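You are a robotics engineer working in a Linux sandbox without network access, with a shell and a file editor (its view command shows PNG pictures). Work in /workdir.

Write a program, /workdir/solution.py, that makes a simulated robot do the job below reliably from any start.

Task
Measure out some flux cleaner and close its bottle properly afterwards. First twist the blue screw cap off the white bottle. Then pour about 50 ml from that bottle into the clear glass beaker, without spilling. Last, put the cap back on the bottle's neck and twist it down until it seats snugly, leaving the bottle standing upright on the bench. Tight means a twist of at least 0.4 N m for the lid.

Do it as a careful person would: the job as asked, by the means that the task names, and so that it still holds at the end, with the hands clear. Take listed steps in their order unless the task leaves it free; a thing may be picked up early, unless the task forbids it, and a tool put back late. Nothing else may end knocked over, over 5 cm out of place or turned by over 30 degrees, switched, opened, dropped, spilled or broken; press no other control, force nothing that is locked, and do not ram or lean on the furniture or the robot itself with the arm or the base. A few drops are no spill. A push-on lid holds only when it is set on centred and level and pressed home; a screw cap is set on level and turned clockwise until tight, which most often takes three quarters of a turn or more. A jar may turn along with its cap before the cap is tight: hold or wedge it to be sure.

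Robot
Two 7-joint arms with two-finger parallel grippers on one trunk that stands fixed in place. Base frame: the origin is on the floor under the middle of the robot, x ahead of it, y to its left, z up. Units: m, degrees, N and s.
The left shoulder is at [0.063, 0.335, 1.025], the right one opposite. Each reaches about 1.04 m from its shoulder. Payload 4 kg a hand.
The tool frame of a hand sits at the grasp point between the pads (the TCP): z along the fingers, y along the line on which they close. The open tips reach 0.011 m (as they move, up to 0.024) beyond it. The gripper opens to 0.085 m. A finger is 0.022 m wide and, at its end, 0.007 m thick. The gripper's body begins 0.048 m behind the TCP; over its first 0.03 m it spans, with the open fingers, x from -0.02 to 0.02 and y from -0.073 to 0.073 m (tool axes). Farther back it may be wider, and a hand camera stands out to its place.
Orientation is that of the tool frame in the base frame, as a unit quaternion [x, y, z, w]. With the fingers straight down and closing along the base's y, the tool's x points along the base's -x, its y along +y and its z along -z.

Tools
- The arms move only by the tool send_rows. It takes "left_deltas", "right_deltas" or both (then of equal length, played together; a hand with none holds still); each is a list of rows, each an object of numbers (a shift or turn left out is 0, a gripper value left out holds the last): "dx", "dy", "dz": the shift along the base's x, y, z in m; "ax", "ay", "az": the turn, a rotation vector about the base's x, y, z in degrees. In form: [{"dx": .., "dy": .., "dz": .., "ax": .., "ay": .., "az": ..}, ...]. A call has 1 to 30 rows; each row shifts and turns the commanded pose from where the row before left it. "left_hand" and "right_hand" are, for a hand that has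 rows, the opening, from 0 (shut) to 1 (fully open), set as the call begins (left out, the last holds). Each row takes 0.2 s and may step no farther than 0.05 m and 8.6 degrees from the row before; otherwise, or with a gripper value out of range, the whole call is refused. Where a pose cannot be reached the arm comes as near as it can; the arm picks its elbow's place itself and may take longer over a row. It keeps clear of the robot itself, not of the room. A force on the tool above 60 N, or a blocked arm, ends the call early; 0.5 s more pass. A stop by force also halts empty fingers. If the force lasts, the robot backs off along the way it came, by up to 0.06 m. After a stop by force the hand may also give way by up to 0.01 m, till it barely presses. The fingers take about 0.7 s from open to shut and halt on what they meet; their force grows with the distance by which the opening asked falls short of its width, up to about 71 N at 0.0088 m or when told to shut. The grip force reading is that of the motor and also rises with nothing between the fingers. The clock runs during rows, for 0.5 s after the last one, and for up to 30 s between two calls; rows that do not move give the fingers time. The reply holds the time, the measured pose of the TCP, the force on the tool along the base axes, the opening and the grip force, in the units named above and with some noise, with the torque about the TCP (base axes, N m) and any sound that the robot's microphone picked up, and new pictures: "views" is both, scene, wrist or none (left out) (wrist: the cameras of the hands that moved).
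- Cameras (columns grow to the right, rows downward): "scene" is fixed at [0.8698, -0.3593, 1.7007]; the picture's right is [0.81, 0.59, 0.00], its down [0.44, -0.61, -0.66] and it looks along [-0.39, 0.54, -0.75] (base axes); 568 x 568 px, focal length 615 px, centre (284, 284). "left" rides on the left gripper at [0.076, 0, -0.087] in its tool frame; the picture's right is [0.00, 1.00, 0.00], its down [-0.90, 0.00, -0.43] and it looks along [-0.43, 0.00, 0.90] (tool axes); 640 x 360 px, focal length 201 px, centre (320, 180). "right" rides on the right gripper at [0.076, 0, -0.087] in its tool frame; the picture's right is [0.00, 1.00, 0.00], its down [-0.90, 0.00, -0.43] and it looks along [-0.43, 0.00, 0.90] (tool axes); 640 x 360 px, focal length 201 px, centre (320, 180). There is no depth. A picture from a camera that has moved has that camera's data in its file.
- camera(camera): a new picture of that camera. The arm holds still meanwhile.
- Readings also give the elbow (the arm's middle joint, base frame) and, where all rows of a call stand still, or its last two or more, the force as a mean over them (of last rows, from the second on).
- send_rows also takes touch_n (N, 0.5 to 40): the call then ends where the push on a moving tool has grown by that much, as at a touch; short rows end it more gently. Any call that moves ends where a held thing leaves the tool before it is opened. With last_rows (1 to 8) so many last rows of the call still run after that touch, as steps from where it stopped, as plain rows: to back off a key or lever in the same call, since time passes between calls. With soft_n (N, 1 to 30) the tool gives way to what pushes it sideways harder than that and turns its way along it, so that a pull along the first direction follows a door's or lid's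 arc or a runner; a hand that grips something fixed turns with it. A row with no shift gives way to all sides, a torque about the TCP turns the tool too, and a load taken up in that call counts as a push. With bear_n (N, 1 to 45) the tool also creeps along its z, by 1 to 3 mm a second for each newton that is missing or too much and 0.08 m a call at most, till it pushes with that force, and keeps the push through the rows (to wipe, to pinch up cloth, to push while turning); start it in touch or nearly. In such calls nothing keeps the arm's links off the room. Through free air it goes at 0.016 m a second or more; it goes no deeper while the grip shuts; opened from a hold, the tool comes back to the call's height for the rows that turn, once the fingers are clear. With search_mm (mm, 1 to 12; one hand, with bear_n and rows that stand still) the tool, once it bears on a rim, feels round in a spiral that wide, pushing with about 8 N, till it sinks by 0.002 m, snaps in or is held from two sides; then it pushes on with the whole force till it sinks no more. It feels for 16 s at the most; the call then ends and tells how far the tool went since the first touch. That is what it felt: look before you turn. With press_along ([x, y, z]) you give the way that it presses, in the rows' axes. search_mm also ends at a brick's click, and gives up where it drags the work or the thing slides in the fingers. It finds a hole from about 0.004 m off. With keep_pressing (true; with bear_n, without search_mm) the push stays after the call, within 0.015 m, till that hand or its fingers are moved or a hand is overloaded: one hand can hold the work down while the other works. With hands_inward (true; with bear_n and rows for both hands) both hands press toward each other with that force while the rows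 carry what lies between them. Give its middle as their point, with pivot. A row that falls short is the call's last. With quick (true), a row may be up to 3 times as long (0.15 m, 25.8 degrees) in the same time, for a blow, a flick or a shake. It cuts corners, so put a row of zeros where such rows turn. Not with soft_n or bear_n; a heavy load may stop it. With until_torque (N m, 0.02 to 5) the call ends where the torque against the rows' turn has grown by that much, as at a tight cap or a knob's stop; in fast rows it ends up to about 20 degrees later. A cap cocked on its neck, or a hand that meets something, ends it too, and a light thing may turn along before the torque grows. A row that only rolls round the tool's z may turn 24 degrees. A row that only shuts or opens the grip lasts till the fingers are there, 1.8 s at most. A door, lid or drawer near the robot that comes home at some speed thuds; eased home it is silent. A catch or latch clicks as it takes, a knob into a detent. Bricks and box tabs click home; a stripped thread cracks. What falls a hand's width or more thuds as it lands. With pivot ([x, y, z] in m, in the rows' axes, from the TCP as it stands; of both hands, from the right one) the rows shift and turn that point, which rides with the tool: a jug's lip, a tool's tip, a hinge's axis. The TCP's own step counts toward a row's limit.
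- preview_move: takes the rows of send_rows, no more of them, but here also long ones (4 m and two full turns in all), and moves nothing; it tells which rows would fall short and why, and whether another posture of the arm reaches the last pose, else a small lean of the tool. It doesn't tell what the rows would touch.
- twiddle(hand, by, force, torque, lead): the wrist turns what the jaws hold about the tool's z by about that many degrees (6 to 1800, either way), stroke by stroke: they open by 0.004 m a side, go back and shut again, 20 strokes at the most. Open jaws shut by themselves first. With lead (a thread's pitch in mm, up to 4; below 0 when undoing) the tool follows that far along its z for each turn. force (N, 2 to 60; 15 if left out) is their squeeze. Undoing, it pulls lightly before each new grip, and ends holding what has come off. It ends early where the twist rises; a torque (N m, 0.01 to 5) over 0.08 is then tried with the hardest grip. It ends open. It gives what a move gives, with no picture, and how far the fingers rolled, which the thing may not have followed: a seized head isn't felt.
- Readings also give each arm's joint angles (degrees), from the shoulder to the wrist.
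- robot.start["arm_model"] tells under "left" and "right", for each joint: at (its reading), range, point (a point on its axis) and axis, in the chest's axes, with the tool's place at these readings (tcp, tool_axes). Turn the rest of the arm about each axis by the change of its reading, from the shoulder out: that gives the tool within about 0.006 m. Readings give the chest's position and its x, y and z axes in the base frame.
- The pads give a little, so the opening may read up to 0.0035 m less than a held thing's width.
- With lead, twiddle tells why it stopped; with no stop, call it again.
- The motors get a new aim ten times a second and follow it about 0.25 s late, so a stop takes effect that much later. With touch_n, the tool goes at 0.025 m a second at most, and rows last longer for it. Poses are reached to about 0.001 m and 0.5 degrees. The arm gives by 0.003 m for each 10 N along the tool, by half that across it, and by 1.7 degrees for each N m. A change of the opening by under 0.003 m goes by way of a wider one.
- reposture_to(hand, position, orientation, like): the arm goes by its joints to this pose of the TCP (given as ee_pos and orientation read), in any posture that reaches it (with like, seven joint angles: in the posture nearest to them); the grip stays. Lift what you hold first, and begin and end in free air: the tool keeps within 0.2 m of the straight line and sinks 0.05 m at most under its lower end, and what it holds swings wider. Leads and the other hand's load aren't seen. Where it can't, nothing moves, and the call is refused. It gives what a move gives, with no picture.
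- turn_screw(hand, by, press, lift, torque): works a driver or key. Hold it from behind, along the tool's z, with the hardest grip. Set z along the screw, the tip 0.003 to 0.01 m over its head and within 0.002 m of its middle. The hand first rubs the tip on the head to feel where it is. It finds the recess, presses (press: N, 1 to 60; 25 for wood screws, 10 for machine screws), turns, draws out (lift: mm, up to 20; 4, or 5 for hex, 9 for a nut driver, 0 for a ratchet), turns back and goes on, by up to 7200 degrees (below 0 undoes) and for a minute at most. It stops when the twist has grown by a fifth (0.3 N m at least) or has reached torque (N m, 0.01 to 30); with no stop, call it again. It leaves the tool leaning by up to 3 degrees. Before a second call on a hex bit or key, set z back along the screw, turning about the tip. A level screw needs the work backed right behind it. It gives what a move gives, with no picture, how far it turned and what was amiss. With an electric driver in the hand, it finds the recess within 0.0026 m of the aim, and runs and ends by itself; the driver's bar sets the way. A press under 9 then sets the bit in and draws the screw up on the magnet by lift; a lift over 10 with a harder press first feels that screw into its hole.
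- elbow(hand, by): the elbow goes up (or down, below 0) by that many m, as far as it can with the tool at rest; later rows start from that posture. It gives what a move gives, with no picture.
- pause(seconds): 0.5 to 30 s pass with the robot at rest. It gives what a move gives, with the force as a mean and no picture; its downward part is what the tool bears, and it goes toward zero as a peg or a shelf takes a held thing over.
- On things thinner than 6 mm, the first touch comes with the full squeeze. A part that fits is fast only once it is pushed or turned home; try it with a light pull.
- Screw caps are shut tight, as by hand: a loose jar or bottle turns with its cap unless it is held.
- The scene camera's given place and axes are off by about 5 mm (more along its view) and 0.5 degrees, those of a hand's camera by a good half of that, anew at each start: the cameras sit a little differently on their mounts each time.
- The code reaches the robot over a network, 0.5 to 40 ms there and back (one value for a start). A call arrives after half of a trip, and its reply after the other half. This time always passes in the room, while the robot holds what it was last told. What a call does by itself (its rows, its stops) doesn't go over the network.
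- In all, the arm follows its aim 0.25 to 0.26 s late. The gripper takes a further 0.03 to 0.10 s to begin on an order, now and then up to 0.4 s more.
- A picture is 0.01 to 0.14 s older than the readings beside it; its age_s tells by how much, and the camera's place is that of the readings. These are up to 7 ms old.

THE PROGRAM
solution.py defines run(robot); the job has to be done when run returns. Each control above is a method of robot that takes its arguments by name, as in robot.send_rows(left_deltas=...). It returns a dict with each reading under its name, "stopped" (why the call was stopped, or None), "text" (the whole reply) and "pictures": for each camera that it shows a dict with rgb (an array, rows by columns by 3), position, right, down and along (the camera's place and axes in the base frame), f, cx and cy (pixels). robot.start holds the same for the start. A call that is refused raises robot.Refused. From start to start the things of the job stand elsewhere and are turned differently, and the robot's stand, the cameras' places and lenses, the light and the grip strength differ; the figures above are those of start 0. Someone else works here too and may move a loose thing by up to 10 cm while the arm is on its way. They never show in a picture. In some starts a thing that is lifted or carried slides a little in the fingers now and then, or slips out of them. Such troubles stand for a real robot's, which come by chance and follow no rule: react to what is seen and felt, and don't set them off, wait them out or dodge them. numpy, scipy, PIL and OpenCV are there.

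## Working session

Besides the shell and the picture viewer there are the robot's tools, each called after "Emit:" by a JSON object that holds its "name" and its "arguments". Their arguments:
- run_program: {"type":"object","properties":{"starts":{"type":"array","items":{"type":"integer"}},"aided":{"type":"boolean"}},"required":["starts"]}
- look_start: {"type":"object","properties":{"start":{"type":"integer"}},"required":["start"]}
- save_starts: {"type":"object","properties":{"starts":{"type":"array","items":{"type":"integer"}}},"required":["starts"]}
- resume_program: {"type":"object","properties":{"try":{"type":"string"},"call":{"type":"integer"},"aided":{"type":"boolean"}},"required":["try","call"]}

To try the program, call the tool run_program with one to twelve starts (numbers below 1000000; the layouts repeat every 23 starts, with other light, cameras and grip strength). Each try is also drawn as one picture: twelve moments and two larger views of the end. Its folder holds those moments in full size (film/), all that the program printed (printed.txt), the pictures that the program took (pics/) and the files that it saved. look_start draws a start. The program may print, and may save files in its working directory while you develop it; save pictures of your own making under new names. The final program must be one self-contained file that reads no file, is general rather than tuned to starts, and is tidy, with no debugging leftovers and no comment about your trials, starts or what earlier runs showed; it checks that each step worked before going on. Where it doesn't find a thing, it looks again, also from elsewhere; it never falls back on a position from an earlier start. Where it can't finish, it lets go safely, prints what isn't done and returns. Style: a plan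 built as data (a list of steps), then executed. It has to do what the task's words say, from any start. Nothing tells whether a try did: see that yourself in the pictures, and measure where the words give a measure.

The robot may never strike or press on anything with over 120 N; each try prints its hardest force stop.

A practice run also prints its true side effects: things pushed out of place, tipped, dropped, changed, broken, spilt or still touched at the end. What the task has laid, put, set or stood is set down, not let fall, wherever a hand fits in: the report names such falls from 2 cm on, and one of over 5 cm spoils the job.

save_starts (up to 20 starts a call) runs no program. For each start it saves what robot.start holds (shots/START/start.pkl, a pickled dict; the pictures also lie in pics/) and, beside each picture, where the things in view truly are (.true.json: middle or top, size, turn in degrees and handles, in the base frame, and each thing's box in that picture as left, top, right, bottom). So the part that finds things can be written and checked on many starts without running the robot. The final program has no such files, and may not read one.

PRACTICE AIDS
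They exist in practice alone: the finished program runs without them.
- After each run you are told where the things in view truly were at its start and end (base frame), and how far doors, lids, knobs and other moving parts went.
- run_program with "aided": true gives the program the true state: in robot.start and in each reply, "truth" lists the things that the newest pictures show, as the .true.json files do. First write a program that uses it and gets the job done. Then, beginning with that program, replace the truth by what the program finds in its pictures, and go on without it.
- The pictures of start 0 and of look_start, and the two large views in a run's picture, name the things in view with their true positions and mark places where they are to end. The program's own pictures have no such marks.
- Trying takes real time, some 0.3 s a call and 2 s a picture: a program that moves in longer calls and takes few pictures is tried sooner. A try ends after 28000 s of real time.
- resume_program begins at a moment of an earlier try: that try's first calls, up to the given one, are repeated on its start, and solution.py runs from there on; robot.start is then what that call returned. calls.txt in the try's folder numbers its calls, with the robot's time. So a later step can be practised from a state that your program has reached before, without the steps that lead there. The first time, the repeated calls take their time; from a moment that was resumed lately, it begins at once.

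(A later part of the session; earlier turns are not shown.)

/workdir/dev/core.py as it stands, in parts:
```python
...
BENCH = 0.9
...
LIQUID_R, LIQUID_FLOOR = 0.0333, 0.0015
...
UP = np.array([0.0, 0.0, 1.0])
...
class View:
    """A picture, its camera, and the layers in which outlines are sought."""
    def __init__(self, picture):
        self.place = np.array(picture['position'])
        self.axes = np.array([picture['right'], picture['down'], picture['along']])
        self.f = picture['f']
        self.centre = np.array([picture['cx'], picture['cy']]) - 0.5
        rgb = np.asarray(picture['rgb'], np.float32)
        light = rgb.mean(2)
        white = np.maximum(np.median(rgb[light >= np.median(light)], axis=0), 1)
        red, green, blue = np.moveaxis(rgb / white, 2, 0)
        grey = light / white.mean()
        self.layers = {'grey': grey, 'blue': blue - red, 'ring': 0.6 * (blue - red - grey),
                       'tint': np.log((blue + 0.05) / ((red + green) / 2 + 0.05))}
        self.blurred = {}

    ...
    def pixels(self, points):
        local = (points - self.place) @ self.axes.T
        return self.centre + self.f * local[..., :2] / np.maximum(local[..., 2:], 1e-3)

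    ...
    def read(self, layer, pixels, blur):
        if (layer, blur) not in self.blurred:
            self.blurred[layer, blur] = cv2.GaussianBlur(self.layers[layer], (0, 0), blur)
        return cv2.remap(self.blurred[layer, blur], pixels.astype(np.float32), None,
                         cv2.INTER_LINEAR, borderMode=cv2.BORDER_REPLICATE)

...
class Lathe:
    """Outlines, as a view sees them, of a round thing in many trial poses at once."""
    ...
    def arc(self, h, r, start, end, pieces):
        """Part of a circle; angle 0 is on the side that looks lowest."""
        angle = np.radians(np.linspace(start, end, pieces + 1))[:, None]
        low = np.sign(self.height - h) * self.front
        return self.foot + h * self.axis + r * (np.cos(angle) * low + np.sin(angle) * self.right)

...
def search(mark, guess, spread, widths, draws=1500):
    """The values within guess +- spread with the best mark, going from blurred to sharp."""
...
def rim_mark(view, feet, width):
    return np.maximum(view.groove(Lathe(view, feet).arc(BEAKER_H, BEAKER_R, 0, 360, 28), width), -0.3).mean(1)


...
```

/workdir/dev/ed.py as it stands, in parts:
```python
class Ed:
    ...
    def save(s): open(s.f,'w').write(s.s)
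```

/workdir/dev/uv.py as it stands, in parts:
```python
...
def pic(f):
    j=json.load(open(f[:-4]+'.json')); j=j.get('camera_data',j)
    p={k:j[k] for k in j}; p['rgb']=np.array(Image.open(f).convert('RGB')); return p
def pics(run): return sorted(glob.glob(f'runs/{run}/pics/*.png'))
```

```bash
cd /workdir && sed -n 920,1330p dev/core.py
```

```text
        for _ in range(4):
            pose = arms.pose(hand)
            low = pose.p[2] < BENCH + CAP_TOP + FINGER_TIP
            if arms.gap(hand) < EMPTY_GAP or (low and arms.weigh(hand, 2) < 1.0):
                break
            arms.feel(hand, Pose(np.r_[pose.p[:2], BENCH + GRIP_H - 0.02], pose.R), 3.0)
        else:
            raise Trouble('the bottle did not meet the bench')
        self.open_holder()
        self.back_away()

    def carry(self, foot, yaw):
        """Right the bottle, and carry it above the things on the bench to over the given place."""
        arms, hold = self.arms, self.hold
        pose = arms.pose(self.holder)
        axis, mouth = pose.R.apply(hold.axis), pose.point(hold.mouth)
        now = heading(pose.R.apply(np.cross([0, 1, 0], hold.axis)) * -1)
        lowest = mouth[2] - MOUTH_H * axis[2] - BODY_R * np.hypot(*axis[:2])
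        raised = pose.shifted(max(0, BENCH + HIGH - lowest) * UP)
        arms.move(self.holder, [raised, hold.upright(mouth, now, HIGH)], 0.014, 3.5)
        arms.raise_elbow(self.holder)
        try:
            arms.move(self.holder, [hold.upright(foot, yaw, HIGH)], batch=3)
        except FellShort:
            arms.reposture(self.holder, hold.upright(foot, yaw, HIGH + 0.05), side_posture(self.holder, yaw))
            arms.move(self.holder, [hold.upright(foot, yaw, HIGH)])

    def lower_bottle(self):
        """Bring the bottle upright and low over the free place nearest to where it stood."""
        if not self.holds_body():
            self.hold = Hold(np.zeros(3), self.hold.lean)  # it may hang as low as by its cap
        self.bottle, self.yaw = plan_place(self.holder, self.hold, self.bottle, self.things())
        self.carry(self.bottle, self.yaw)
        try:
            for up in (0.06, 0.012):
                if abs(self.hold.lean + GRIP_PITCH) < LEAN_RANGE - 3:
                    self.see_held()
                    self.arms.move(self.holder, [self.hold.upright(self.bottle, self.yaw, up)], 0.012, 3.0)
        except Slipped:
            pass  # the rest of the way is then done by feel

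    def put_bottle_down(self):
        self.park(self.capper)
        if self.arms.gap(self.holder) > EMPTY_GAP:
            self.lower_bottle()
        self.let_bottle_go()
        if self.see_standing(0.04) == np.inf:
            if not self.capped:
                raise Trouble('the open bottle is not seen standing upright')
            self.find_bottle_again()

    # A bottle that has fallen over.

    def rescue(self, mouth, yaw, views):
        """Pick the lying bottle up; stand it up, or else lay it where that can be done."""
        arms = self.arms
        cost, way = plan_rescue(mouth, yaw, self.things(), STANDING_GRIPS)
        can_stand = cost < np.inf
        if not can_stand:
            cost, way = plan_rescue(mouth, yaw, self.things(), MOVING_GRIPS)
        if cost == np.inf:
            raise Trouble('the fallen bottle is out of reach')
        self.holder, self.hold, roll = way
        self.capper = OTHER[self.holder]
        self.park(self.capper)
        new_place = None if can_stand else self.plan_laying(mouth, views)
        try:
            if self.grip_lying(mouth, yaw, roll):
                if can_stand:
                    arms.roll_to(self.holder, 0)
                else:
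                    self.lay_down(new_place)
        except Slipped:
            self.open_holder()
            arms.play(self.holder, [arms.pose(self.holder).shifted(0.12 * UP)], 0.015, 4.0)
        if self.holding:
            self.lower_bottle()
            self.let_bottle_go()

    def grip_lying(self, mouth, yaw, roll):
        """Grip the lying bottle from above and lift it; tells whether it came along."""
        arms, hand, at = self.arms, self.holder, self.hold.lying(mouth, yaw, roll)
        arms.reposture(hand, swung_up(hand, at), top_posture(hand, at))
        self.repostured.add(hand)
        arms.move(hand, [drawn_back(at)])
        seen, seen_yaw, quality = fit_lying([arms.look_out(hand)], mouth, yaw, 0.02, 15)
        if quality > 0.3 and distance(seen, mouth) < 0.04:
            at = self.hold.lying(seen, seen_yaw, roll)
            arms.move(hand, [drawn_back(at), at.shifted(at.R.apply(-0.05 * UP))], 0.008)
            arms.feel(hand, at, 6.0)
            if distance(arms.pose(hand).p, at.p) < 0.008:
                arms.grip(hand, 0.0)
                self.holding = self.holds_body()
            if not self.holding:
                self.open_holder()
        arms.move(hand, [drawn_back(at), swung_up(hand, at)], 0.012)
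        return self.holding

    def plan_laying(self, mouth, views):
        """The holder's pose that lays the bottle on bare bench, where it can be stood up from."""
        things, nearest = self.things(), min(self.bottle[0], self.beaker[0])
        middles = np.array([(nearest + x, mouth[1] + y, BENCH)
                            for x in (0, 0.04, 0.08) for y in np.linspace(-0.24, 0.24, 13)])
        bare = np.min([np.max([bare_sign(view, middles + [0, y, 0]) for view in views], 0)
                       for y in (-0.04, 0.04)], 0)

        def option(middle, plain, yaw):
            place = middle + BODY_R * UP + MOUTH_H / 2 * flat(yaw)
            cost, roll = plan_lying(self.holder, self.hold, place, yaw, things)
            at = self.hold.lying(place, yaw, roll)
            if cost < np.inf:
                cost += plan_rescue(place, yaw, things, STANDING_GRIPS[1::2])[0]
            return cost + crowding([self.hold.balls(at)], things) + 30 * (1 - plain), at
        cost, at = cheapest(option(middle, plain, yaw) for middle, plain in zip(middles, bare)
                            for yaw in (-105, -75, 75, 105))
        if cost == np.inf:
            raise Trouble('the fallen bottle cannot be brought within reach')
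        return at

    def lay_down(self, at):
        arms, hand = self.arms, self.holder
        arms.move(hand, [swung_up(hand, at), drawn_back(at)])
        if not arms.feel(hand, at.shifted(0.02 * UP), 3.0):
            arms.feel(hand, at.shifted(-0.02 * UP), 3.0)
        self.open_holder()
        arms.move(hand, [drawn_back(arms.pose(hand)), swung_up(hand, at)], 0.012)

    # The cap.

    def present(self):
        """Hold the bottle still, leaning towards the capper."""
        cost, (mouth, yaw) = plan_work(self.holder, self.hold, self.things())
        if cost == np.inf:
            raise Slipped('the capper cannot reach the bottle as it is held')
        if distance(self.arms.pose(self.holder).point(self.hold.mouth), mouth) > 0.03:
            self.carry(mouth, yaw)
        for _ in range(3):
            before = self.hold
            self.arms.move(self.holder, [before.pose(mouth, yaw, SIDE[self.holder] * WORK_TILT)], 0.012, 3.0)
            self.check_hold()
            if distance(before.mouth, self.hold.mouth) < 0.004 and abs(before.lean - self.hold.lean) < 3:
                break

    def over_mouth(self, above):
        return self.neck.capping(self.arms.pose(self.holder), above)

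    def bring_capper(self):
        hover = self.over_mouth(0.06)
        if distance(self.arms.pose(self.capper).p, hover.p) > 0.08:
            aside = 0.3 * (self.arms.pose(self.capper).p - hover.p)
            self.arms.move(self.capper, [hover.shifted(aside + 0.01 * UP), hover], 0.025, 6.0)
            self.free_wrist = self.arms.wrist(self.capper)

    def twist(self, above, **how):
        """Centre the open fingers on the cap and twist it; gives why the twisting stopped."""
        for step in (0.008, 0.003):
            self.arms.move(self.capper, [self.over_mouth(above)], step)
        reply = self.arms.call('twiddle', hand=self.capper, **how)
        if 'crack' in reply['text']:
            raise Trouble('the thread cracked')
        return reply['stopped'] or ''

    def lift_capper(self):
        """Draw the capper off along the bottle's axis and unwind its wrist."""
        pose = self.arms.pose(self.capper)
        self.arms.move(self.capper, [Pose(self.over_mouth(0.055).p, pose.R)], 0.008)
        self.arms.roll_to(self.capper, self.free_wrist)

    def take_cap_off(self):
        arms = self.arms
        arms.grip(self.capper, CAP_OPENING)
        self.bring_capper()
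        for _ in range(4):
            lift = self.see_held(play=0.012)
            stop = self.twist(0.011 + lift, by=-900, force=60, lead=-3)
            self.cap = self.cap_seat() * [1, 0, 1] - CAP_LOOSE * UP
            pose = arms.pose(self.capper)
            pulled = Pose(pose.point(-0.016 * UP), pose.R)
            if 'come off' in stop and not arms.feel(self.capper, pulled, 10.0):
                self.has_cap, self.opened, self.capped = True, True, False
                self.lift_capper()
                self.check_cap()
                return self.see_held()
            arms.grip(self.capper, CAP_OPENING)
            self.lift_capper()
        raise Trouble('the cap did not come off')

    def uncap(self):
        if self.capped:
            self.present()
            self.take_cap_off()
        self.park(self.capper)

    def cap_over_mouth(self, gap, spot):
        """The capper's pose that holds the cap level, its edge that far over the mouth."""
        level = self.over_mouth(gap + CAP_MID - CAP_LOW)
        return Pose(level.point(-np.r_[spot, self.cap[2]]), level.R)

    def set_cap_on(self):
        """Lower the cap till it touches; let go if it is over the neck, else aim anew."""
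        arms, hand, misses = self.arms, self.capper, []
        for _ in range(24):
            self.check_cap()
            self.see_held()
            spot = likeliest_spot(self.cap[:2], misses[-12:])
            arms.move(hand, [self.cap_over_mouth(0.008, spot)], 0.005)
            arms.feel(hand, self.cap_over_mouth(-0.03, spot), 3.5, 0.0015)
            fingertips_on_ring = self.cap_seat()[2] + CAP_MID - RING_H < FINGER_TIP
            if self.see_cap() < MOUTH_H - CAP_LOW - 0.0028 or fingertips_on_ring:
                arms.grip(hand, CAP_OPENING)
                self.has_cap, self.capped = False, True
                return
            misses.append(self.cap_seat()[:2])
            arms.move(hand, [self.cap_over_mouth(0.026, spot)], 0.006)
        raise Trouble('the cap did not go onto the neck')

    def tighten(self):
        """Twist the cap down; tells whether it has become tight on its seat."""
        for _ in range(2):
            lift = self.see_held(play=0.012)
            stop = self.twist(0.0135 + lift, by=900, force=30, lead=3, torque=TIGHT_NM)
            self.arms.grip(self.capper, CAP_OPENING)
            self.lift_capper()
            if 'torque asked for' in stop and self.see_held(play=0.012) < 0.001:
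                return True
        return False

    def recap(self):
        self.present()
        self.bring_capper()
        for tries_left in (2, 1, 0):
            if self.has_cap:
                self.set_cap_on()
            if self.tighten():
                return self.park(self.capper)
            if tries_left:
                self.take_cap_off()
        raise Trouble('the cap did not seat tightly')

    # The pour.

    def see_beaker(self, view, spread):
        """Find the beaker near where it is thought to stand."""
        def mark(feet, width):
            return rim_mark(view, feet, width) if self.poured else beaker_sign(view, feet, width)
        foot, quality = search(mark, self.beaker, [spread, spread, 0.001], (4, 2.5, 1.5), 4000)
        if quality > 0.22:
            self.beaker = foot
        return quality > 0.22

    def go_to_beaker(self):
        """Bring the tilted bottle low beside the beaker; gives the way to pour and a view."""
        arms, hand, shun = self.arms, self.holder, []
        for _ in range(5):
            cost, way = plan_pour(hand, self.hold, self.beaker, self.things(False))
            if cost == np.inf:
                raise Trouble('there is no free way to pour')
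            poses = [self.hold.pouring(self.beaker, *way, tilt, VIEW_BACK, HIGH - LOW)
                     for tilt in np.linspace(0, VIEW_TILT, 5)]
            self.carry(poses[0].point(self.hold.mouth), way[0])
            arms.move(hand, poses[1:], 0.012, 3.0)
            view = arms.look(hand)
            self.check_hold(view)
            if self.see_beaker(view.moved(arms.pose(hand)), 0.03):
                view = self.view_beaker(way)
                if self.see_beaker(view, 0.008):
                    return way, view
            shun.append(self.beaker)
            if not self.spot_beaker(self.all_views(), shun):
                self.carry(*plan_work(hand, self.hold, self.things())[1])
                self.spot_beaker(self.all_views(), shun[:-1])
                shun = []
        raise Trouble('the beaker is not to be seen')

    def view_beaker(self, way):
        arms = self.arms
        arms.move(self.holder, [self.hold.pouring(self.beaker, *way, VIEW_TILT, VIEW_BACK)], 0.012, 2.5)
        view = arms.look(self.holder)
        self.see_held(view)
        return view.moved(arms.pose(self.holder))

    def beaker_is_below(self, view):
        return search(lambda feet, width: rim_mark(view, feet, width),
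                      self.beaker, [0.006, 0.006, 0.002], (4, 3), 400)[1] > 0.25

    def dose(self, way, tilt):
        """Tip the bottle over the beaker till the flow has died down; gives the tilt reached."""
        arms, hand, dry = self.arms, self.holder, min(72, tilt - 9)
        arms.move(hand, [self.hold.pouring(self.beaker, *way, dry)], 0.012, 2.5)
        view = arms.look(hand)
        self.check_hold(view)
        if not self.beaker_is_below(view.moved(arms.pose(hand))):
            return None
        poses = [self.hold.pouring(self.beaker, *way, angle) for angle in (dry, tilt - 5, tilt)]
        arms.move(hand, poses[:2], 0.006, 2.0)
        arms.move(hand, poses[2:], 0.005, 0.7)
        arms.call('pause', seconds=8)
        reached = np.degrees(np.arccos(arms.pose(hand).R.apply(self.hold.axis)[2]))
        arms.move(hand, poses[:1], 0.006, 2.5)
        arms.call('pause', seconds=1.5)
        return reached

    def measure(self, view, full_weight):
        """Check the amount that the tilt tells against the level and, in doubt, the weight."""
        seen = self.gauge.millilitres(view)
        if seen is None or abs(seen - self.poured) > 6:
            weighed = (full_weight - self.arms.weigh(self.holder, 30)) / N_PER_ML
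            others = [weighed] if seen is None else [weighed, seen]
            amount = max(0, np.clip(self.poured, min(others) - 4, max(others) + 4))
            self.onset += (self.poured - amount) / ML_PER_DEGREE
            self.poured = amount

    def pour(self):
        self.park(self.capper)
        way, view = self.go_to_beaker()
        full_weight = self.arms.weigh(self.holder, 30) + self.poured * N_PER_ML
        if self.gauge is None:
            self.gauge = Gauge(view, self.beaker)
            self.onset = FULL_TILT - max(0, full_weight - FULL_N - 0.08) / N_PER_ML / ML_PER_DEGREE
        for _ in range(25):
            tilt = self.onset + min(TARGET_ML, self.poured + DOSE_ML) / ML_PER_DEGREE
            if self.poured > TARGET_ML - SHORT_ML or tilt > 100:
                break
            reached = self.dose(way, tilt)
            if reached is not None:
                self.poured = max(self.poured, (reached - self.onset) * ML_PER_DEGREE)
            view = self.view_beaker(way)
            self.gauge.foot = self.beaker
            if reached is None or not self.gauge.in_place(view):
                way, view = self.go_to_beaker()
                self.gauge.foot = self.beaker
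            if reached is not None:
                self.measure(view, full_weight)
        if not -SHORT_ML < self.poured - TARGET_ML < OVER_ML:
            raise Trouble(f'the beaker holds about {self.poured:.0f} ml')

    # The end.

    def lay_cap_down(self):
        """Set the cap down on a bare part of the bench."""
        arms, hand = self.arms, self.capper
        R = turn(UP, 20 * SIDE[hand]) * turn([0, 1, 0], -20) * Rotation.from_quat([0, 1, 0, 0])
        places = np.array([(x, SIDE[hand] * y, BENCH) for x in np.arange(0.62, 0.82, 0.01)
                           for y in np.arange(0.1, 0.5, 0.01)])
        standing = self.things() + [(self.bottle, BODY_R, CAP_TOP)]
        free = [strain(hand, pose.shifted(0.22 * UP)) + crowding([hand_balls(pose)], standing) < 3
                for pose in (Pose(place + 0.03 * UP, R) for place in places)]
        bare = bare_sign(arms.scene(), places) + bare_sign(arms.look_out(hand), places)
        low = Pose(places[np.argmax(bare * free)] + 0.015 * UP, R)
        arms.move(hand, [low.shifted(0.24 * UP), low.shifted(0.14 * UP)])
        arms.feel(hand, low, 3.0)
        if arms.pose(hand).p[2] < BENCH + 0.04:
            arms.grip(hand, 0.5)
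            self.has_cap = False
        arms.move(hand, [low.shifted(0.24 * UP)])

    def clear_hands(self):
        """Put down whatever is still held, and move the hands away."""
        if self.holding:
            self.put_bottle_down()
        if self.has_cap:
            self.lay_cap_down()
        if self.capper:
            self.park(self.capper)

    def recover(self):
        """After a slip: see where the cap is, put the bottle down and grip it afresh."""
        if self.has_cap and self.arms.gap(self.capper) < EMPTY_GAP:
            view = self.arms.look(self.holder)
            self.has_cap, self.capped = False, fit_held(view, True, 0.012)[-1] > fit_held(view, False)[-1]
            self.arms.grip(self.capper, CAP_OPENING)
        if self.holding:
            self.put_bottle_down()
            self.take_bottle()


# Each step: what it is, how it is done, and what must hold before it.
PLAN = [
    ('find the bottle and the beaker', Job.survey, lambda job: True),
    ('pick up the bottle', Job.take_bottle, lambda job: job.bottle is not None and job.beaker is not None),
    ('twist the cap off', Job.uncap, lambda job: job.holding),
    ('pour 50 ml into the beaker', Job.pour, lambda job: job.holding and job.opened),
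    ('screw the cap back on', Job.recap, lambda job: job.holding and job.has_cap),
    ('stand the bottle on the bench', Job.put_bottle_down, lambda job: job.holding),
    ('clear the hands', Job.clear_hands, lambda job: True),
]


def attempt(job, step):
    """Do a step; if the bottle slips meanwhile, grip it afresh and do the step again."""
    for slips in range(5):
        try:
            if slips:
                job.recover()
            return step(job)
        except Slipped as slip:
            reason = str(slip)
    raise Trouble(reason)


def run(robot):
    job, undone = Job(robot), []
    for name, step, ready in PLAN:
        try:
            if not ready(job):
                raise Trouble('an earlier step failed')
            attempt(job, step)
        except (Trouble, robot.Refused) as why:
            undone.append(f'Not done: {name} ({why}).')
    print('\n'.join(undone) or f'Done: about {job.poured:.0f} ml poured, cap tight, bottle standing.')
```

```bash
cd /workdir && cp dev/core.py dev/core6.py && cp dev/core.py solution.py && python -m py_compile solution.py && grep -n "truth\|open(\|pickle\|TODO" solution.py; wc -l solution.py
```

```text
1329 solution.py
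```

Emit:
{"name": "run_program", "arguments": {"starts": [140,141,142,143,144,145,146,147,148,149,150,151]}}

```text
start 140: the program ran to its end; ended at 366 s after 157 calls; force stops 0; side effects: none; picture: runs/028_start140/film.png
truly, at the start (base frame, m): flux cleaner bottle middle [0.763, 0.131, 0.984], turned -114.0 degrees; lab beaker middle [0.779, -0.07, 0.947], turned -132.0 degrees
truly, at the end (base frame, m): flux cleaner bottle middle [0.763, 0.131, 0.984], turned -121.0 degrees; lab beaker middle [0.779, -0.07, 0.947], turned -132.0 degrees; lid middle [0.763, 0.131, 1.063], turned -28.0 degrees; lot card middle [0.71, 0.27, 0.9], turned -93.0 degrees; flux cleaner spray bottle trigger middle [1.031, 0.141, 1.08], turned to -0.0 degrees (shut 0.0, open 20.0); ink pad middle [0.94, 0.3, 0.908], turned -90.0 degrees; lot card middle [0.71, 0.43, 0.9], turned -88.0 degrees; flux cleaner spray bottle middle [1.031, 0.11, 1.012], turned -90.0 degrees; rubber stamp middle [0.91, 0.43, 0.939], turned -90.0 degrees
truly, parts that move: flux cleaner spray bottle trigger turns from 0 (shut) to 20 (open) degrees: -0 at the start, -0 to -0 on the way, -0 at the end; left side bench drawer slides from 0 (shut) to 415 (open) mm: 0 at the start, 0 to 0 on the way, 0 at the end; right side bench drawer slides from 0 (shut) to 415 (open) mm: 0 at the start, 0 to 0 on the way, 0 at the end
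Done: about 47 ml poured, cap tight, bottle standing.

start 141: the program ran to its end; ended at 330 s after 159 calls; force stops 0; side effects: none; picture: runs/028_start141/film.png
truly, at the start (base frame, m): flux cleaner bottle middle [0.757, -0.09, 0.984], turned -96.0 degrees; lab beaker middle [0.954, -0.223, 0.947], turned 36.0 degrees; lid middle [0.757, -0.09, 1.063], turned -96.0 degrees
truly, at the end (base frame, m): flux cleaner bottle middle [0.756, -0.09, 0.984], turned -95.0 degrees; lab beaker middle [0.954, -0.223, 0.947], turned 36.0 degrees; lid middle [0.756, -0.09, 1.063], turned -3.0 degrees; steel parts dish middle [0.731, -0.27, 0.921], turned -90.0 degrees; flux cleaner spray bottle trigger middle [1.031, 0.141, 1.08], turned to -0.0 degrees (shut 0.0, open 20.0); flux cleaner spray bottle middle [1.031, 0.11, 1.012], turned -90.0 degrees
truly, parts that move: flux cleaner spray bottle trigger turns from 0 (shut) to 20 (open) degrees: -0 at the start, -0 to -0 on the way, -0 at the end; left side bench drawer slides from 0 (shut) to 415 (open) mm: 0 at the start, 0 to 0 on the way, 0 at the end; parts scale tare button slides from 0 (shut) to 2 (open) mm: -0 at the start, -0 to -0 on the way, -0 at the end
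Done: about 50 ml poured, cap tight, bottle standing.

start 142: the program ran to its end; ended at 335 s after 141 calls; force stops 0; side effects: none; picture: runs/028_start142/film.png
truly, at the start (base frame, m): flux cleaner bottle middle [0.632, 0.268, 0.984], turned -3.0 degrees; lab beaker middle [0.646, 0.058, 0.947], turned -52.0 degrees; lid middle [0.632, 0.268, 1.063], turned -3.0 degrees; steel parts dish middle [0.696, -0.22, 0.921], turned -90.0 degrees
truly, at the end (base frame, m): flux cleaner bottle middle [0.63, 0.266, 0.984], turned 2.0 degrees; lab beaker middle [0.646, 0.058, 0.947], turned -52.0 degrees; lid middle [0.63, 0.266, 1.063], turned 94.0 degrees; lot card middle [0.71, 0.32, 0.9], turned -93.0 degrees; lot card middle [0.71, 0.48, 0.9], turned -88.0 degrees; flux cleaner spray bottle trigger middle [0.996, 0.191, 1.08], turned to -0.0 degrees (shut 0.0, open 20.0); ink pad middle [0.94, 0.35, 0.908], turned -90.0 degrees; flux cleaner spray bottle middle [0.996, 0.16, 1.012], turned -90.0 degrees
truly, parts that move: flux cleaner spray bottle trigger turns from 0 (shut) to 20 (open) degrees: -0 at the start, -0 to -0 on the way, -0 at the end; left side bench drawer slides from 0 (shut) to 415 (open) mm: 0 at the start, 0 to 0 on the way, 0 at the end; parts scale tare button slides from 0 (shut) to 2 (open) mm: -0 at the start, -0 to -0 on the way, -0 at the end
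Done: about 50 ml poured, cap tight, bottle standing.

start 143: the program ran to its end; ended at 331 s after 153 calls; force stops 0; side effects: none; picture: runs/028_start143/film.png
truly, at the start (base frame, m): flux cleaner bottle middle [0.651, 0.014, 0.984], turned 74.0 degrees; lab beaker middle [0.837, -0.073, 0.947], turned -96.0 degrees; lid middle [0.651, 0.014, 1.063], turned 74.0 degrees; steel parts dish middle [0.61, -0.118, 0.921], turned -90.0 degrees; marker pen middle [0.57, -0.3, 0.909], turned -70.0 degrees
truly, at the end (base frame, m): flux cleaner bottle middle [0.649, 0.012, 0.984], turned 86.0 degrees; lab beaker middle [0.837, -0.073, 0.947], turned -96.0 degrees; lid middle [0.649, 0.012, 1.063], turned -180.0 degrees; steel parts dish middle [0.61, -0.118, 0.921], turned -90.0 degrees; marker pen middle [0.57, -0.3, 0.909], turned -70.0 degrees; lot card middle [0.56, 0.47, 0.9], turned -93.0 degrees; flux cleaner spray bottle middle [0.91, 0.261, 1.012], turned -90.0 degrees
truly, parts that move: flux cleaner spray bottle trigger turns from 0 (shut) to 20 (open) degrees: -0 at the start, -0 to -0 on the way, -0 at the end; desk fan vanes turns from 0 (shut) to 180 (open) degrees: 0 at the start, 0 to 0 on the way, 0 at the end
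Done: about 47 ml poured, cap tight, bottle standing.

start 144: the program ran to its end; ended at 343 s after 168 calls; force stops 0; side effects: none; picture: runs/028_start144/film.png
truly, at the start (base frame, m): flux cleaner bottle middle [0.814, 0.093, 0.984], turned -80.0 degrees; lab beaker middle [0.831, -0.052, 0.947], turned -133.0 degrees; steel parts dish middle [0.683, -0.17, 0.921], turned -90.0 degrees
truly, at the end (base frame, m): flux cleaner bottle middle [0.813, 0.093, 0.984], turned -102.0 degrees; lab beaker middle [0.831, -0.052, 0.947], turned -133.0 degrees; lid middle [0.813, 0.093, 1.063], turned 5.0 degrees; flux cleaner spray bottle trigger middle [0.983, 0.241, 1.08], turned to -0.0 degrees (shut 0.0, open 20.0); flux cleaner spray bottle middle [0.983, 0.21, 1.012], turned -90.0 degrees; lot card middle [0.71, 0.37, 0.9], turned -93.0 degrees; steel parts dish middle [0.683, -0.17, 0.921], turned -90.0 degrees; ink pad middle [0.94, 0.4, 0.908], turned -90.0 degrees; marker pen middle [0.72, -0.4, 0.909], turned -70.0 degrees
truly, parts that move: flux cleaner spray bottle trigger turns from 0 (shut) to 20 (open) degrees: -0 at the start, -0 to -0 on the way, -0 at the end; right side bench drawer slides from 0 (shut) to 415 (open) mm: 0 at the start, 0 to 0 on the way, 0 at the end
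Done: about 53 ml poured, cap tight, bottle standing.

start 145: the program ran to its end; ended at 366 s after 158 calls; force stops 0; side effects: none; picture: runs/028_start145/film.png
truly, at the start (base frame, m): flux cleaner bottle middle [0.731, 0.2, 0.984], turned 114.0 degrees; lab beaker middle [0.909, 0.193, 0.947], turned -92.0 degrees; lid middle [0.731, 0.2, 1.063], turned 114.0 degrees
truly, at the end (base frame, m): flux cleaner bottle middle [0.73, 0.199, 0.984], turned 114.0 degrees; lab beaker middle [0.909, 0.193, 0.947], turned -92.0 degrees; lid middle [0.73, 0.199, 1.063], turned -156.0 degrees; lot card middle [0.71, 0.37, 0.9], turned -93.0 degrees; lot card middle [0.71, 0.53, 0.9], turned -88.0 degrees; ink pad middle [0.94, 0.4, 0.908], turned -90.0 degrees; flux cleaner spray bottle trigger middle [1.06, 0.295, 1.08], turned to -0.0 degrees (shut 0.0, open 20.0); steel parts dish middle [0.76, -0.116, 0.921], turned -90.0 degrees; flux cleaner spray bottle middle [1.06, 0.264, 1.012], turned -90.0 degrees; marker pen middle [0.72, -0.4, 0.909], turned -70.0 degrees; rubber stamp middle [0.91, 0.53, 0.939], turned -90.0 degrees
truly, parts that move: flux cleaner spray bottle trigger turns from 0 (shut) to 20 (open) degrees: -0 at the start, -0 to -0 on the way, -0 at the end; left side bench drawer slides from 0 (shut) to 415 (open) mm: 0 at the start, 0 to 0 on the way, 0 at the end; right side bench drawer slides from 0 (shut) to 415 (open) mm: 0 at the start, 0 to 0 on the way, 0 at the end
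Done: about 54 ml poured, cap tight, bottle standing.

start 146: the program ran to its end; ended at 340 s after 162 calls; force stops 0; side effects: none; picture: runs/028_start146/film.png
truly, at the start (base frame, m): flux cleaner bottle middle [0.892, 0.23, 0.984], turned 142.0 degrees; lab beaker middle [0.687, -0.012, 0.947], turned -38.0 degrees
truly, at the end (base frame, m): flux cleaner bottle middle [0.891, 0.23, 0.984], turned 142.0 degrees; lab beaker middle [0.687, -0.012, 0.947], turned -38.0 degrees; lid middle [0.891, 0.23, 1.063], turned -126.0 degrees; flux cleaner spray bottle trigger middle [1.027, 0.241, 1.08], turned to -0.0 degrees (shut 0.0, open 20.0); flux cleaner spray bottle middle [1.027, 0.21, 1.012], turned -90.0 degrees; lot card middle [0.71, 0.37, 0.9], turned -93.0 degrees; ink pad middle [0.94, 0.4, 0.908], turned -90.0 degrees; rubber stamp middle [0.91, 0.53, 0.939], turned -90.0 degrees; lot card middle [0.71, 0.53, 0.9], turned -88.0 degrees; marker pen middle [0.72, -0.4, 0.909], turned -70.0 degrees
truly, parts that move: flux cleaner spray bottle trigger turns from 0 (shut) to 20 (open) degrees: -0 at the start, -0 to -0 on the way, -0 at the end; left side bench drawer slides from 0 (shut) to 415 (open) mm: 0 at the start, 0 to 0 on the way, 0 at the end; right side bench drawer slides from 0 (shut) to 415 (open) mm: 0 at the start, 0 to 0 on the way, 0 at the end
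Done: about 51 ml poured, cap tight, bottle standing.

start 147: the program ran to its end; ended at 357 s after 172 calls; force stops 0; side effects: none; picture: runs/028_start147/film.png
truly, at the start (base frame, m): flux cleaner bottle middle [0.84, 0.088, 0.984], turned 135.0 degrees; lab beaker middle [0.957, -0.022, 0.947], turned -124.0 degrees; lot card middle [0.56, 0.37, 0.9], turned -93.0 degrees
truly, at the end (base frame, m): flux cleaner bottle middle [0.839, 0.087, 0.984], turned 134.0 degrees; lab beaker middle [0.957, -0.022, 0.947], turned -124.0 degrees; lid middle [0.839, 0.087, 1.063], turned -135.0 degrees; steel parts dish middle [0.755, -0.17, 0.921], turned -90.0 degrees; flux cleaner spray bottle trigger middle [1.055, 0.241, 1.08], turned to -0.0 degrees (shut 0.0, open 20.0); flux cleaner spray bottle middle [1.055, 0.21, 1.012], turned -90.0 degrees; lot card middle [0.56, 0.37, 0.9], turned -93.0 degrees; lot card middle [0.56, 0.53, 0.9], turned -88.0 degrees; ink pad middle [0.79, 0.4, 0.908], turned -90.0 degrees
truly, parts that move: flux cleaner spray bottle trigger turns from 0 (shut) to 20 (open) degrees: -0 at the start, -0 to -0 on the way, -0 at the end
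Done: about 47 ml poured, cap tight, bottle standing.

start 148: the program ran to its end; ended at 328 s after 161 calls; force stops 0; side effects: none; picture: runs/028_start148/film.png
truly, at the start (base frame, m): flux cleaner bottle middle [0.837, -0.059, 0.984], turned 87.0 degrees; lab beaker middle [0.873, 0.041, 0.947], turned -87.0 degrees
truly, at the end (base frame, m): flux cleaner bottle middle [0.837, -0.06, 0.984], turned 82.0 degrees; lab beaker middle [0.873, 0.041, 0.947], turned -87.0 degrees; lid middle [0.837, -0.06, 1.063], turned 168.0 degrees; steel parts dish middle [0.682, -0.27, 0.921], turned -90.0 degrees; flux cleaner spray bottle middle [0.982, 0.11, 1.012], turned -90.0 degrees; flux cleaner spray bottle trigger middle [0.982, 0.141, 1.08], turned to -0.0 degrees (shut 0.0, open 20.0); lot card middle [0.71, 0.43, 0.9], turned -88.0 degrees; marker pen middle [0.72, -0.5, 0.909], turned -70.0 degrees
truly, parts that move: flux cleaner spray bottle trigger turns from 0 (shut) to 20 (open) degrees: -0 at the start, -0 to -0 on the way, -0 at the end; left side bench drawer slides from 0 (shut) to 415 (open) mm: 0 at the start, 0 to 0 on the way, 0 at the end; parts scale tare button slides from 0 (shut) to 2 (open) mm: -0 at the start, -0 to -0 on the way, -0 at the end
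Done: about 54 ml poured, cap tight, bottle standing.

start 149: the program ran to its end; ended at 330 s after 158 calls; force stops 0; side effects: none; picture: runs/028_start149/film.png
truly, at the start (base frame, m): flux cleaner bottle middle [0.852, -0.071, 0.984], turned -42.0 degrees; lab beaker middle [0.804, -0.281, 0.947], turned 106.0 degrees
truly, at the end (base frame, m): flux cleaner bottle middle [0.851, -0.072, 0.984], turned -56.0 degrees; lab beaker middle [0.804, -0.281, 0.947], turned 106.0 degrees; lid middle [0.851, -0.072, 1.063], turned 47.0 degrees; steel parts dish middle [0.674, -0.22, 0.921], turned -90.0 degrees; flux cleaner spray bottle middle [0.974, 0.16, 1.012], turned -90.0 degrees; flux cleaner spray bottle trigger middle [0.974, 0.191, 1.08], turned to -0.0 degrees (shut 0.0, open 20.0); marker pen middle [0.72, -0.45, 0.909], turned -70.0 degrees; lot card middle [0.71, 0.32, 0.9], turned -93.0 degrees
truly, parts that move: flux cleaner spray bottle trigger turns from 0 (shut) to 20 (open) degrees: -0 at the start, -0 to -0 on the way, -0 at the end; left side bench drawer slides from 0 (shut) to 415 (open) mm: 0 at the start, 0 to 0 on the way, 0 at the end; parts scale tare button slides from 0 (shut) to 2 (open) mm: -0 at the start, -0 to -0 on the way, -0 at the end; desk fan vanes turns from 0 (shut) to 180 (open) degrees: 0 at the start, 0 to 0 on the way, 0 at the end
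Done: about 52 ml poured, cap tight, bottle standing.

start 150: the program ran to its end; ended at 345 s after 143 calls; force stops 0; side effects: none; picture: runs/028_start150/film.png
truly, at the start (base frame, m): flux cleaner bottle middle [0.701, 0.189, 0.984], turned 29.0 degrees; lab beaker middle [0.843, 0.031, 0.947], turned -68.0 degrees; lid middle [0.701, 0.189, 1.063], turned 29.0 degrees
truly, at the end (base frame, m): flux cleaner bottle middle [0.7, 0.188, 0.984], turned 24.0 degrees; lab beaker middle [0.843, 0.031, 0.947], turned -69.0 degrees; lid middle [0.7, 0.188, 1.063], turned 127.0 degrees; lot card middle [0.76, 0.32, 0.9], turned -93.0 degrees; steel parts dish middle [0.81, -0.138, 0.921], turned -90.0 degrees; lot card middle [0.76, 0.48, 0.9], turned -88.0 degrees
truly, parts that move: left side bench drawer slides from 0 (shut) to 415 (open) mm: 0 at the start, 0 to 0 on the way, 0 at the end; flux cleaner spray bottle trigger turns from 0 (shut) to 20 (open) degrees: -0 at the start, -0 to -0 on the way, -0 at the end; parts scale tare button slides from 0 (shut) to 2 (open) mm: -0 at the start, -0 to -0 on the way, -0 at the end
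Done: about 53 ml poured, cap tight, bottle standing.

start 151: the program ran to its end; ended at 324 s after 151 calls; force stops 0; side effects: none; picture: runs/028_start151/film.png
truly, at the start (base frame, m): flux cleaner bottle middle [0.781, 0.057, 0.984], turned -114.0 degrees; lab beaker middle [0.951, -0.126, 0.947], turned 151.0 degrees
truly, at the end (base frame, m): flux cleaner bottle middle [0.78, 0.057, 0.984], turned -112.0 degrees; lab beaker middle [0.951, -0.126, 0.947], turned 151.0 degrees; lid middle [0.78, 0.057, 1.063], turned -22.0 degrees; steel parts dish middle [0.81, -0.081, 0.921], turned -90.0 degrees; lot card middle [0.76, 0.37, 0.9], turned -93.0 degrees
truly, parts that move: flux cleaner spray bottle trigger turns from 0 (shut) to 20 (open) degrees: -0 at the start, -0 to -0 on the way, -0 at the end; left side bench drawer slides from 0 (shut) to 415 (open) mm: 0 at the start, 0 to 0 on the way, 0 at the end
Done: about 51 ml poured, cap tight, bottle standing.
```

View /workdir/runs/028_start140/film.png

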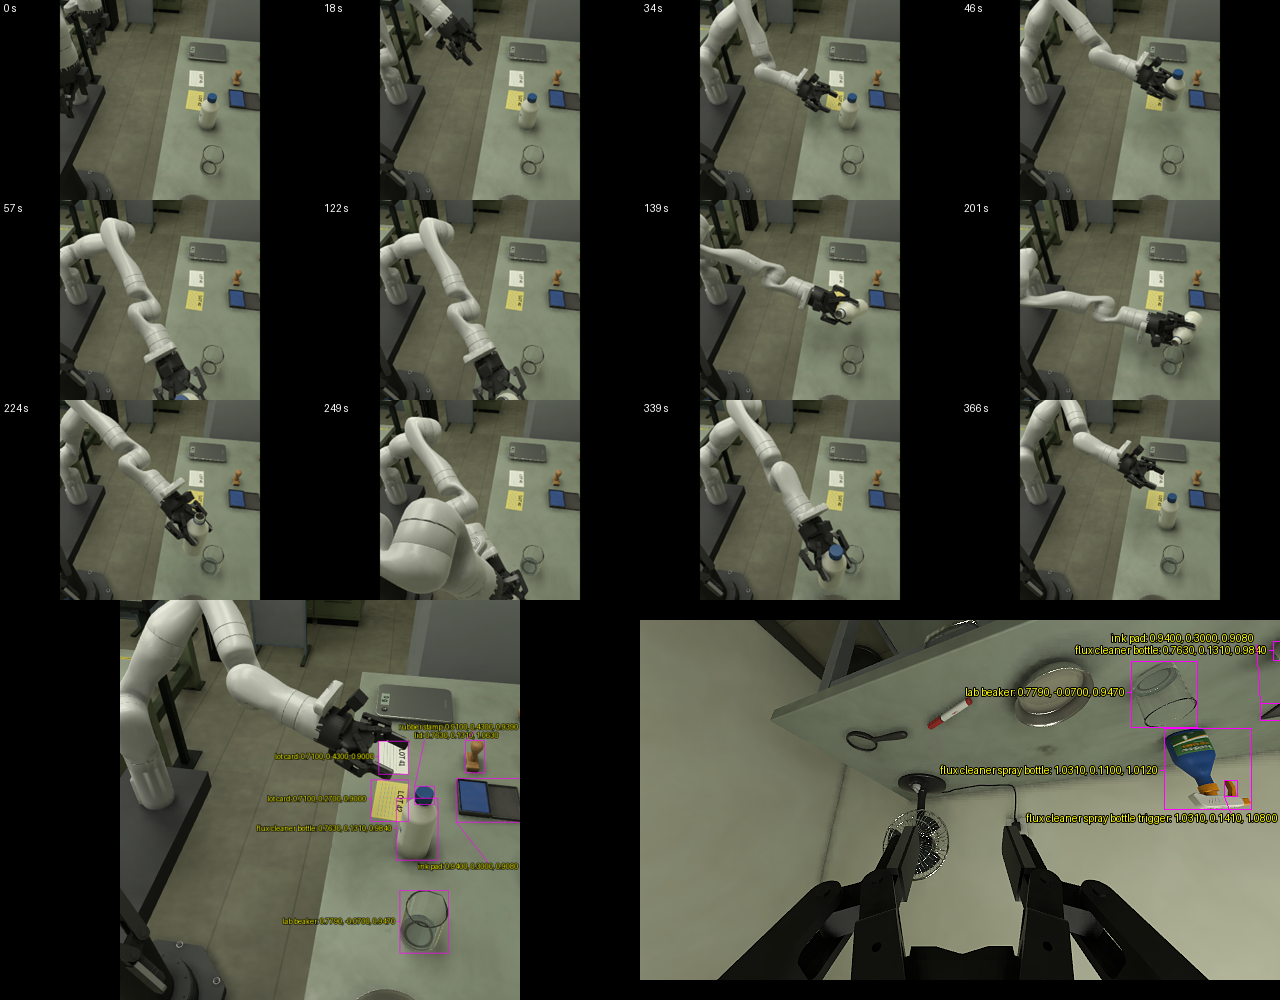

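```bash
cd /workdir && ls runs/028_start140 runs/028_start140/film runs/028_start140/pics | head -100; cat dev/uv.py; grep -c . runs/028_start140/calls.txt; sed -n 95,160p runs/028_start140/calls.txt | cut -c1-220
```

```text
runs/028_start140:
calls.txt
film
film.png
pics
printed.txt
solution.py

runs/028_start140/film:
00_0s.png
01_18s.png
02_34s.png
03_46s.png
04_57s.png
05_122s.png
06_139s.png
07_201s.png
08_224s.png
09_249s.png
10_339s.png
11_366s.png

runs/028_start140/pics:
000_left.json
000_left.png
000_right.json
000_right.png
000_scene.json
000_scene.png
003_left.json
003_left.png
007_right.json
007_right.png
009_left.json
009_left.png
011_right.json
011_right.png
017_left.json
017_left.png
018_scene.json
018_scene.png
020_left.json
020_left.png
022_right.json
022_right.png
026_left.json
026_left.png
029_left.json
029_left.png
035_left.json
035_left.png
050_left.json
050_left.png
055_left.json
055_left.png
064_left.json
064_left.png
078_left.json
078_left.png
081_left.json
081_left.png
086_left.json
086_left.png
095_left.json
095_left.png
098_left.json
098_left.png
108_left.json
108_left.png
118_left.json
118_left.png
122_left.json
122_left.png
126_left.json
126_left.png
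129_left.json
129_left.png
134_left.json
134_left.png
137_left.json
137_left.png
141_left.json
141_left.png
145_left.json
145_left.png
154_left.json
154_left.png
168_left.json
168_left.png
171_left.json
171_left.png
181_left.json
181_left.png
import sys,json,glob; sys.path.insert(0,'dev')
from core import *
from PIL import Image
def pic(f):
    j=json.load(open(f[:-4]+'.json')); j=j.get('camera_data',j)
    p={k:j[k] for k in j}; p['rgb']=np.array(Image.open(f).convert('RGB')); return p
def pics(run): return sorted(glob.glob(f'runs/{run}/pics/*.png'))
157
95 226.2 s send_rows
96 227.3 s send_rows
97 229.2 s send_rows
98 231.3 s send_rows
99 232.3 s pause
100 232.3 s camera
101 235.8 s send_rows
102 236.8 s pause
103 236.8 s camera
104 238.6 s send_rows
105 243.3 s send_rows
106 244.3 s pause
107 244.3 s camera
108 245.9 s send_rows
109 246.9 s pause
110 246.9 s camera
111 248.6 s send_rows
112 251.5 s send_rows
113 252.5 s pause
114 252.5 s camera
115 254.1 s send_rows
116 255.1 s pause
117 255.1 s camera
118 256.8 s send_rows
119 260.6 s send_rows
120 261.6 s pause
121 261.6 s camera
122 263.2 s send_rows
123 264.2 s pause
124 264.2 s camera
125 265.5 s send_rows
126 266.2 s send_rows
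127 320.9 s twiddle
128 322.2 s send_rows
129 323.7 s send_rows
130 325.0 s send_rows
131 326.0 s pause
132 326.0 s camera
133 329.0 s send_rows
134 332.1 s send_rows
135 336.0 s elbow
136 337.2 s send_rows
137 339.2 s send_rows
138 340.3 s send_rows
139 341.6 s send_rows
140 342.8 s send_rows
141 343.9 s send_rows
142 345.2 s send_rows
143 346.1 s send_rows
144 347.1 s pause
145 347.1 s camera
146 349.0 s send_rows
147 350.0 s pause
148 350.0 s camera
149 352.5 s send_rows
150 353.2 s send_rows
151 355.7 s pause
152 357.6 s send_rows
153 360.1 s pause
154 361.6 s send_rows
155 364.9 s send_rows
156 365.9 s pause
157 365.9 s camera
```

```bash
cd /workdir && cat > dev/t46.py <<'EOF'
import sys; sys.path.insert(0,'dev')
from uv import *
import re
run=sys.argv[1]
B={140:(.779,-.07),141:(.954,-.223),142:(.646,.058),143:(.837,-.073),144:(.831,-.052),145:(.909,.193),146:(.687,-.012),147:(.957,-.022),148:(.873,.041),149:(.804,-.281),150:(.843,.031),151:(.951,-.126)}
tiles=[]
for s,b in B.items():
    foot=np.r_[b,BENCH]; cand=[]
    for f in pics(f'{run}_start{s}'):
        if 'scene' in f: continue
        p=pic(f)
        tilt=np.degrees(np.arcsin(abs(p['right'][2])))
        if 50<tilt<64 and np.linalg.norm(np.array(p['position'])-foot)<0.3: cand.append((f,p))
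    f,p=cand[-1]; v=View(p)
    shift,_=search(lambda t,w: rim_mark(v,foot+t,w),[0,0,0],[.004,.004,.004],(2,1.5),400)
    c=v.pixels(foot+0.02*UP); k=4; h=48
    M=np.array([[k,0,-k*(c[0]-h)],[0,k,-k*(c[1]-h)]],float)
    im=cv2.warpAffine(p['rgb'],M,(2*h*k,2*h*k),flags=cv2.INTER_CUBIC).astype(np.float32)
    im=np.clip((im-im.mean((0,1)))*2.5+140,0,255).astype(np.uint8)
    for ml,col in((40,(255,255,0)),(60,(255,0,0))):
        z=LIQUID_FLOOR+ml*1e-6/(np.pi*LIQUID_R**2)
        px=v.pixels(Lathe(v,(foot+shift)[None]).arc(z,LIQUID_R,0,360,36))[0]
        for q in px@M[:,:2].T+M[:,2]: cv2.circle(im,tuple(int(round(x)) for x in q),1,col,-1)
    cv2.putText(im,f"{s} "+re.search(r'about \d+',open(f'runs/{run}_start{s}/printed.txt').read())[0],(5,20),0,.6,(0,0,255),2)
    tiles.append(im)
Image.fromarray(np.vstack([np.hstack(tiles[i:i+4]) for i in(0,4,8)])).save('dev/levels.png')
EOF
python dev/t46.py 028
```

```text
(no output)
```

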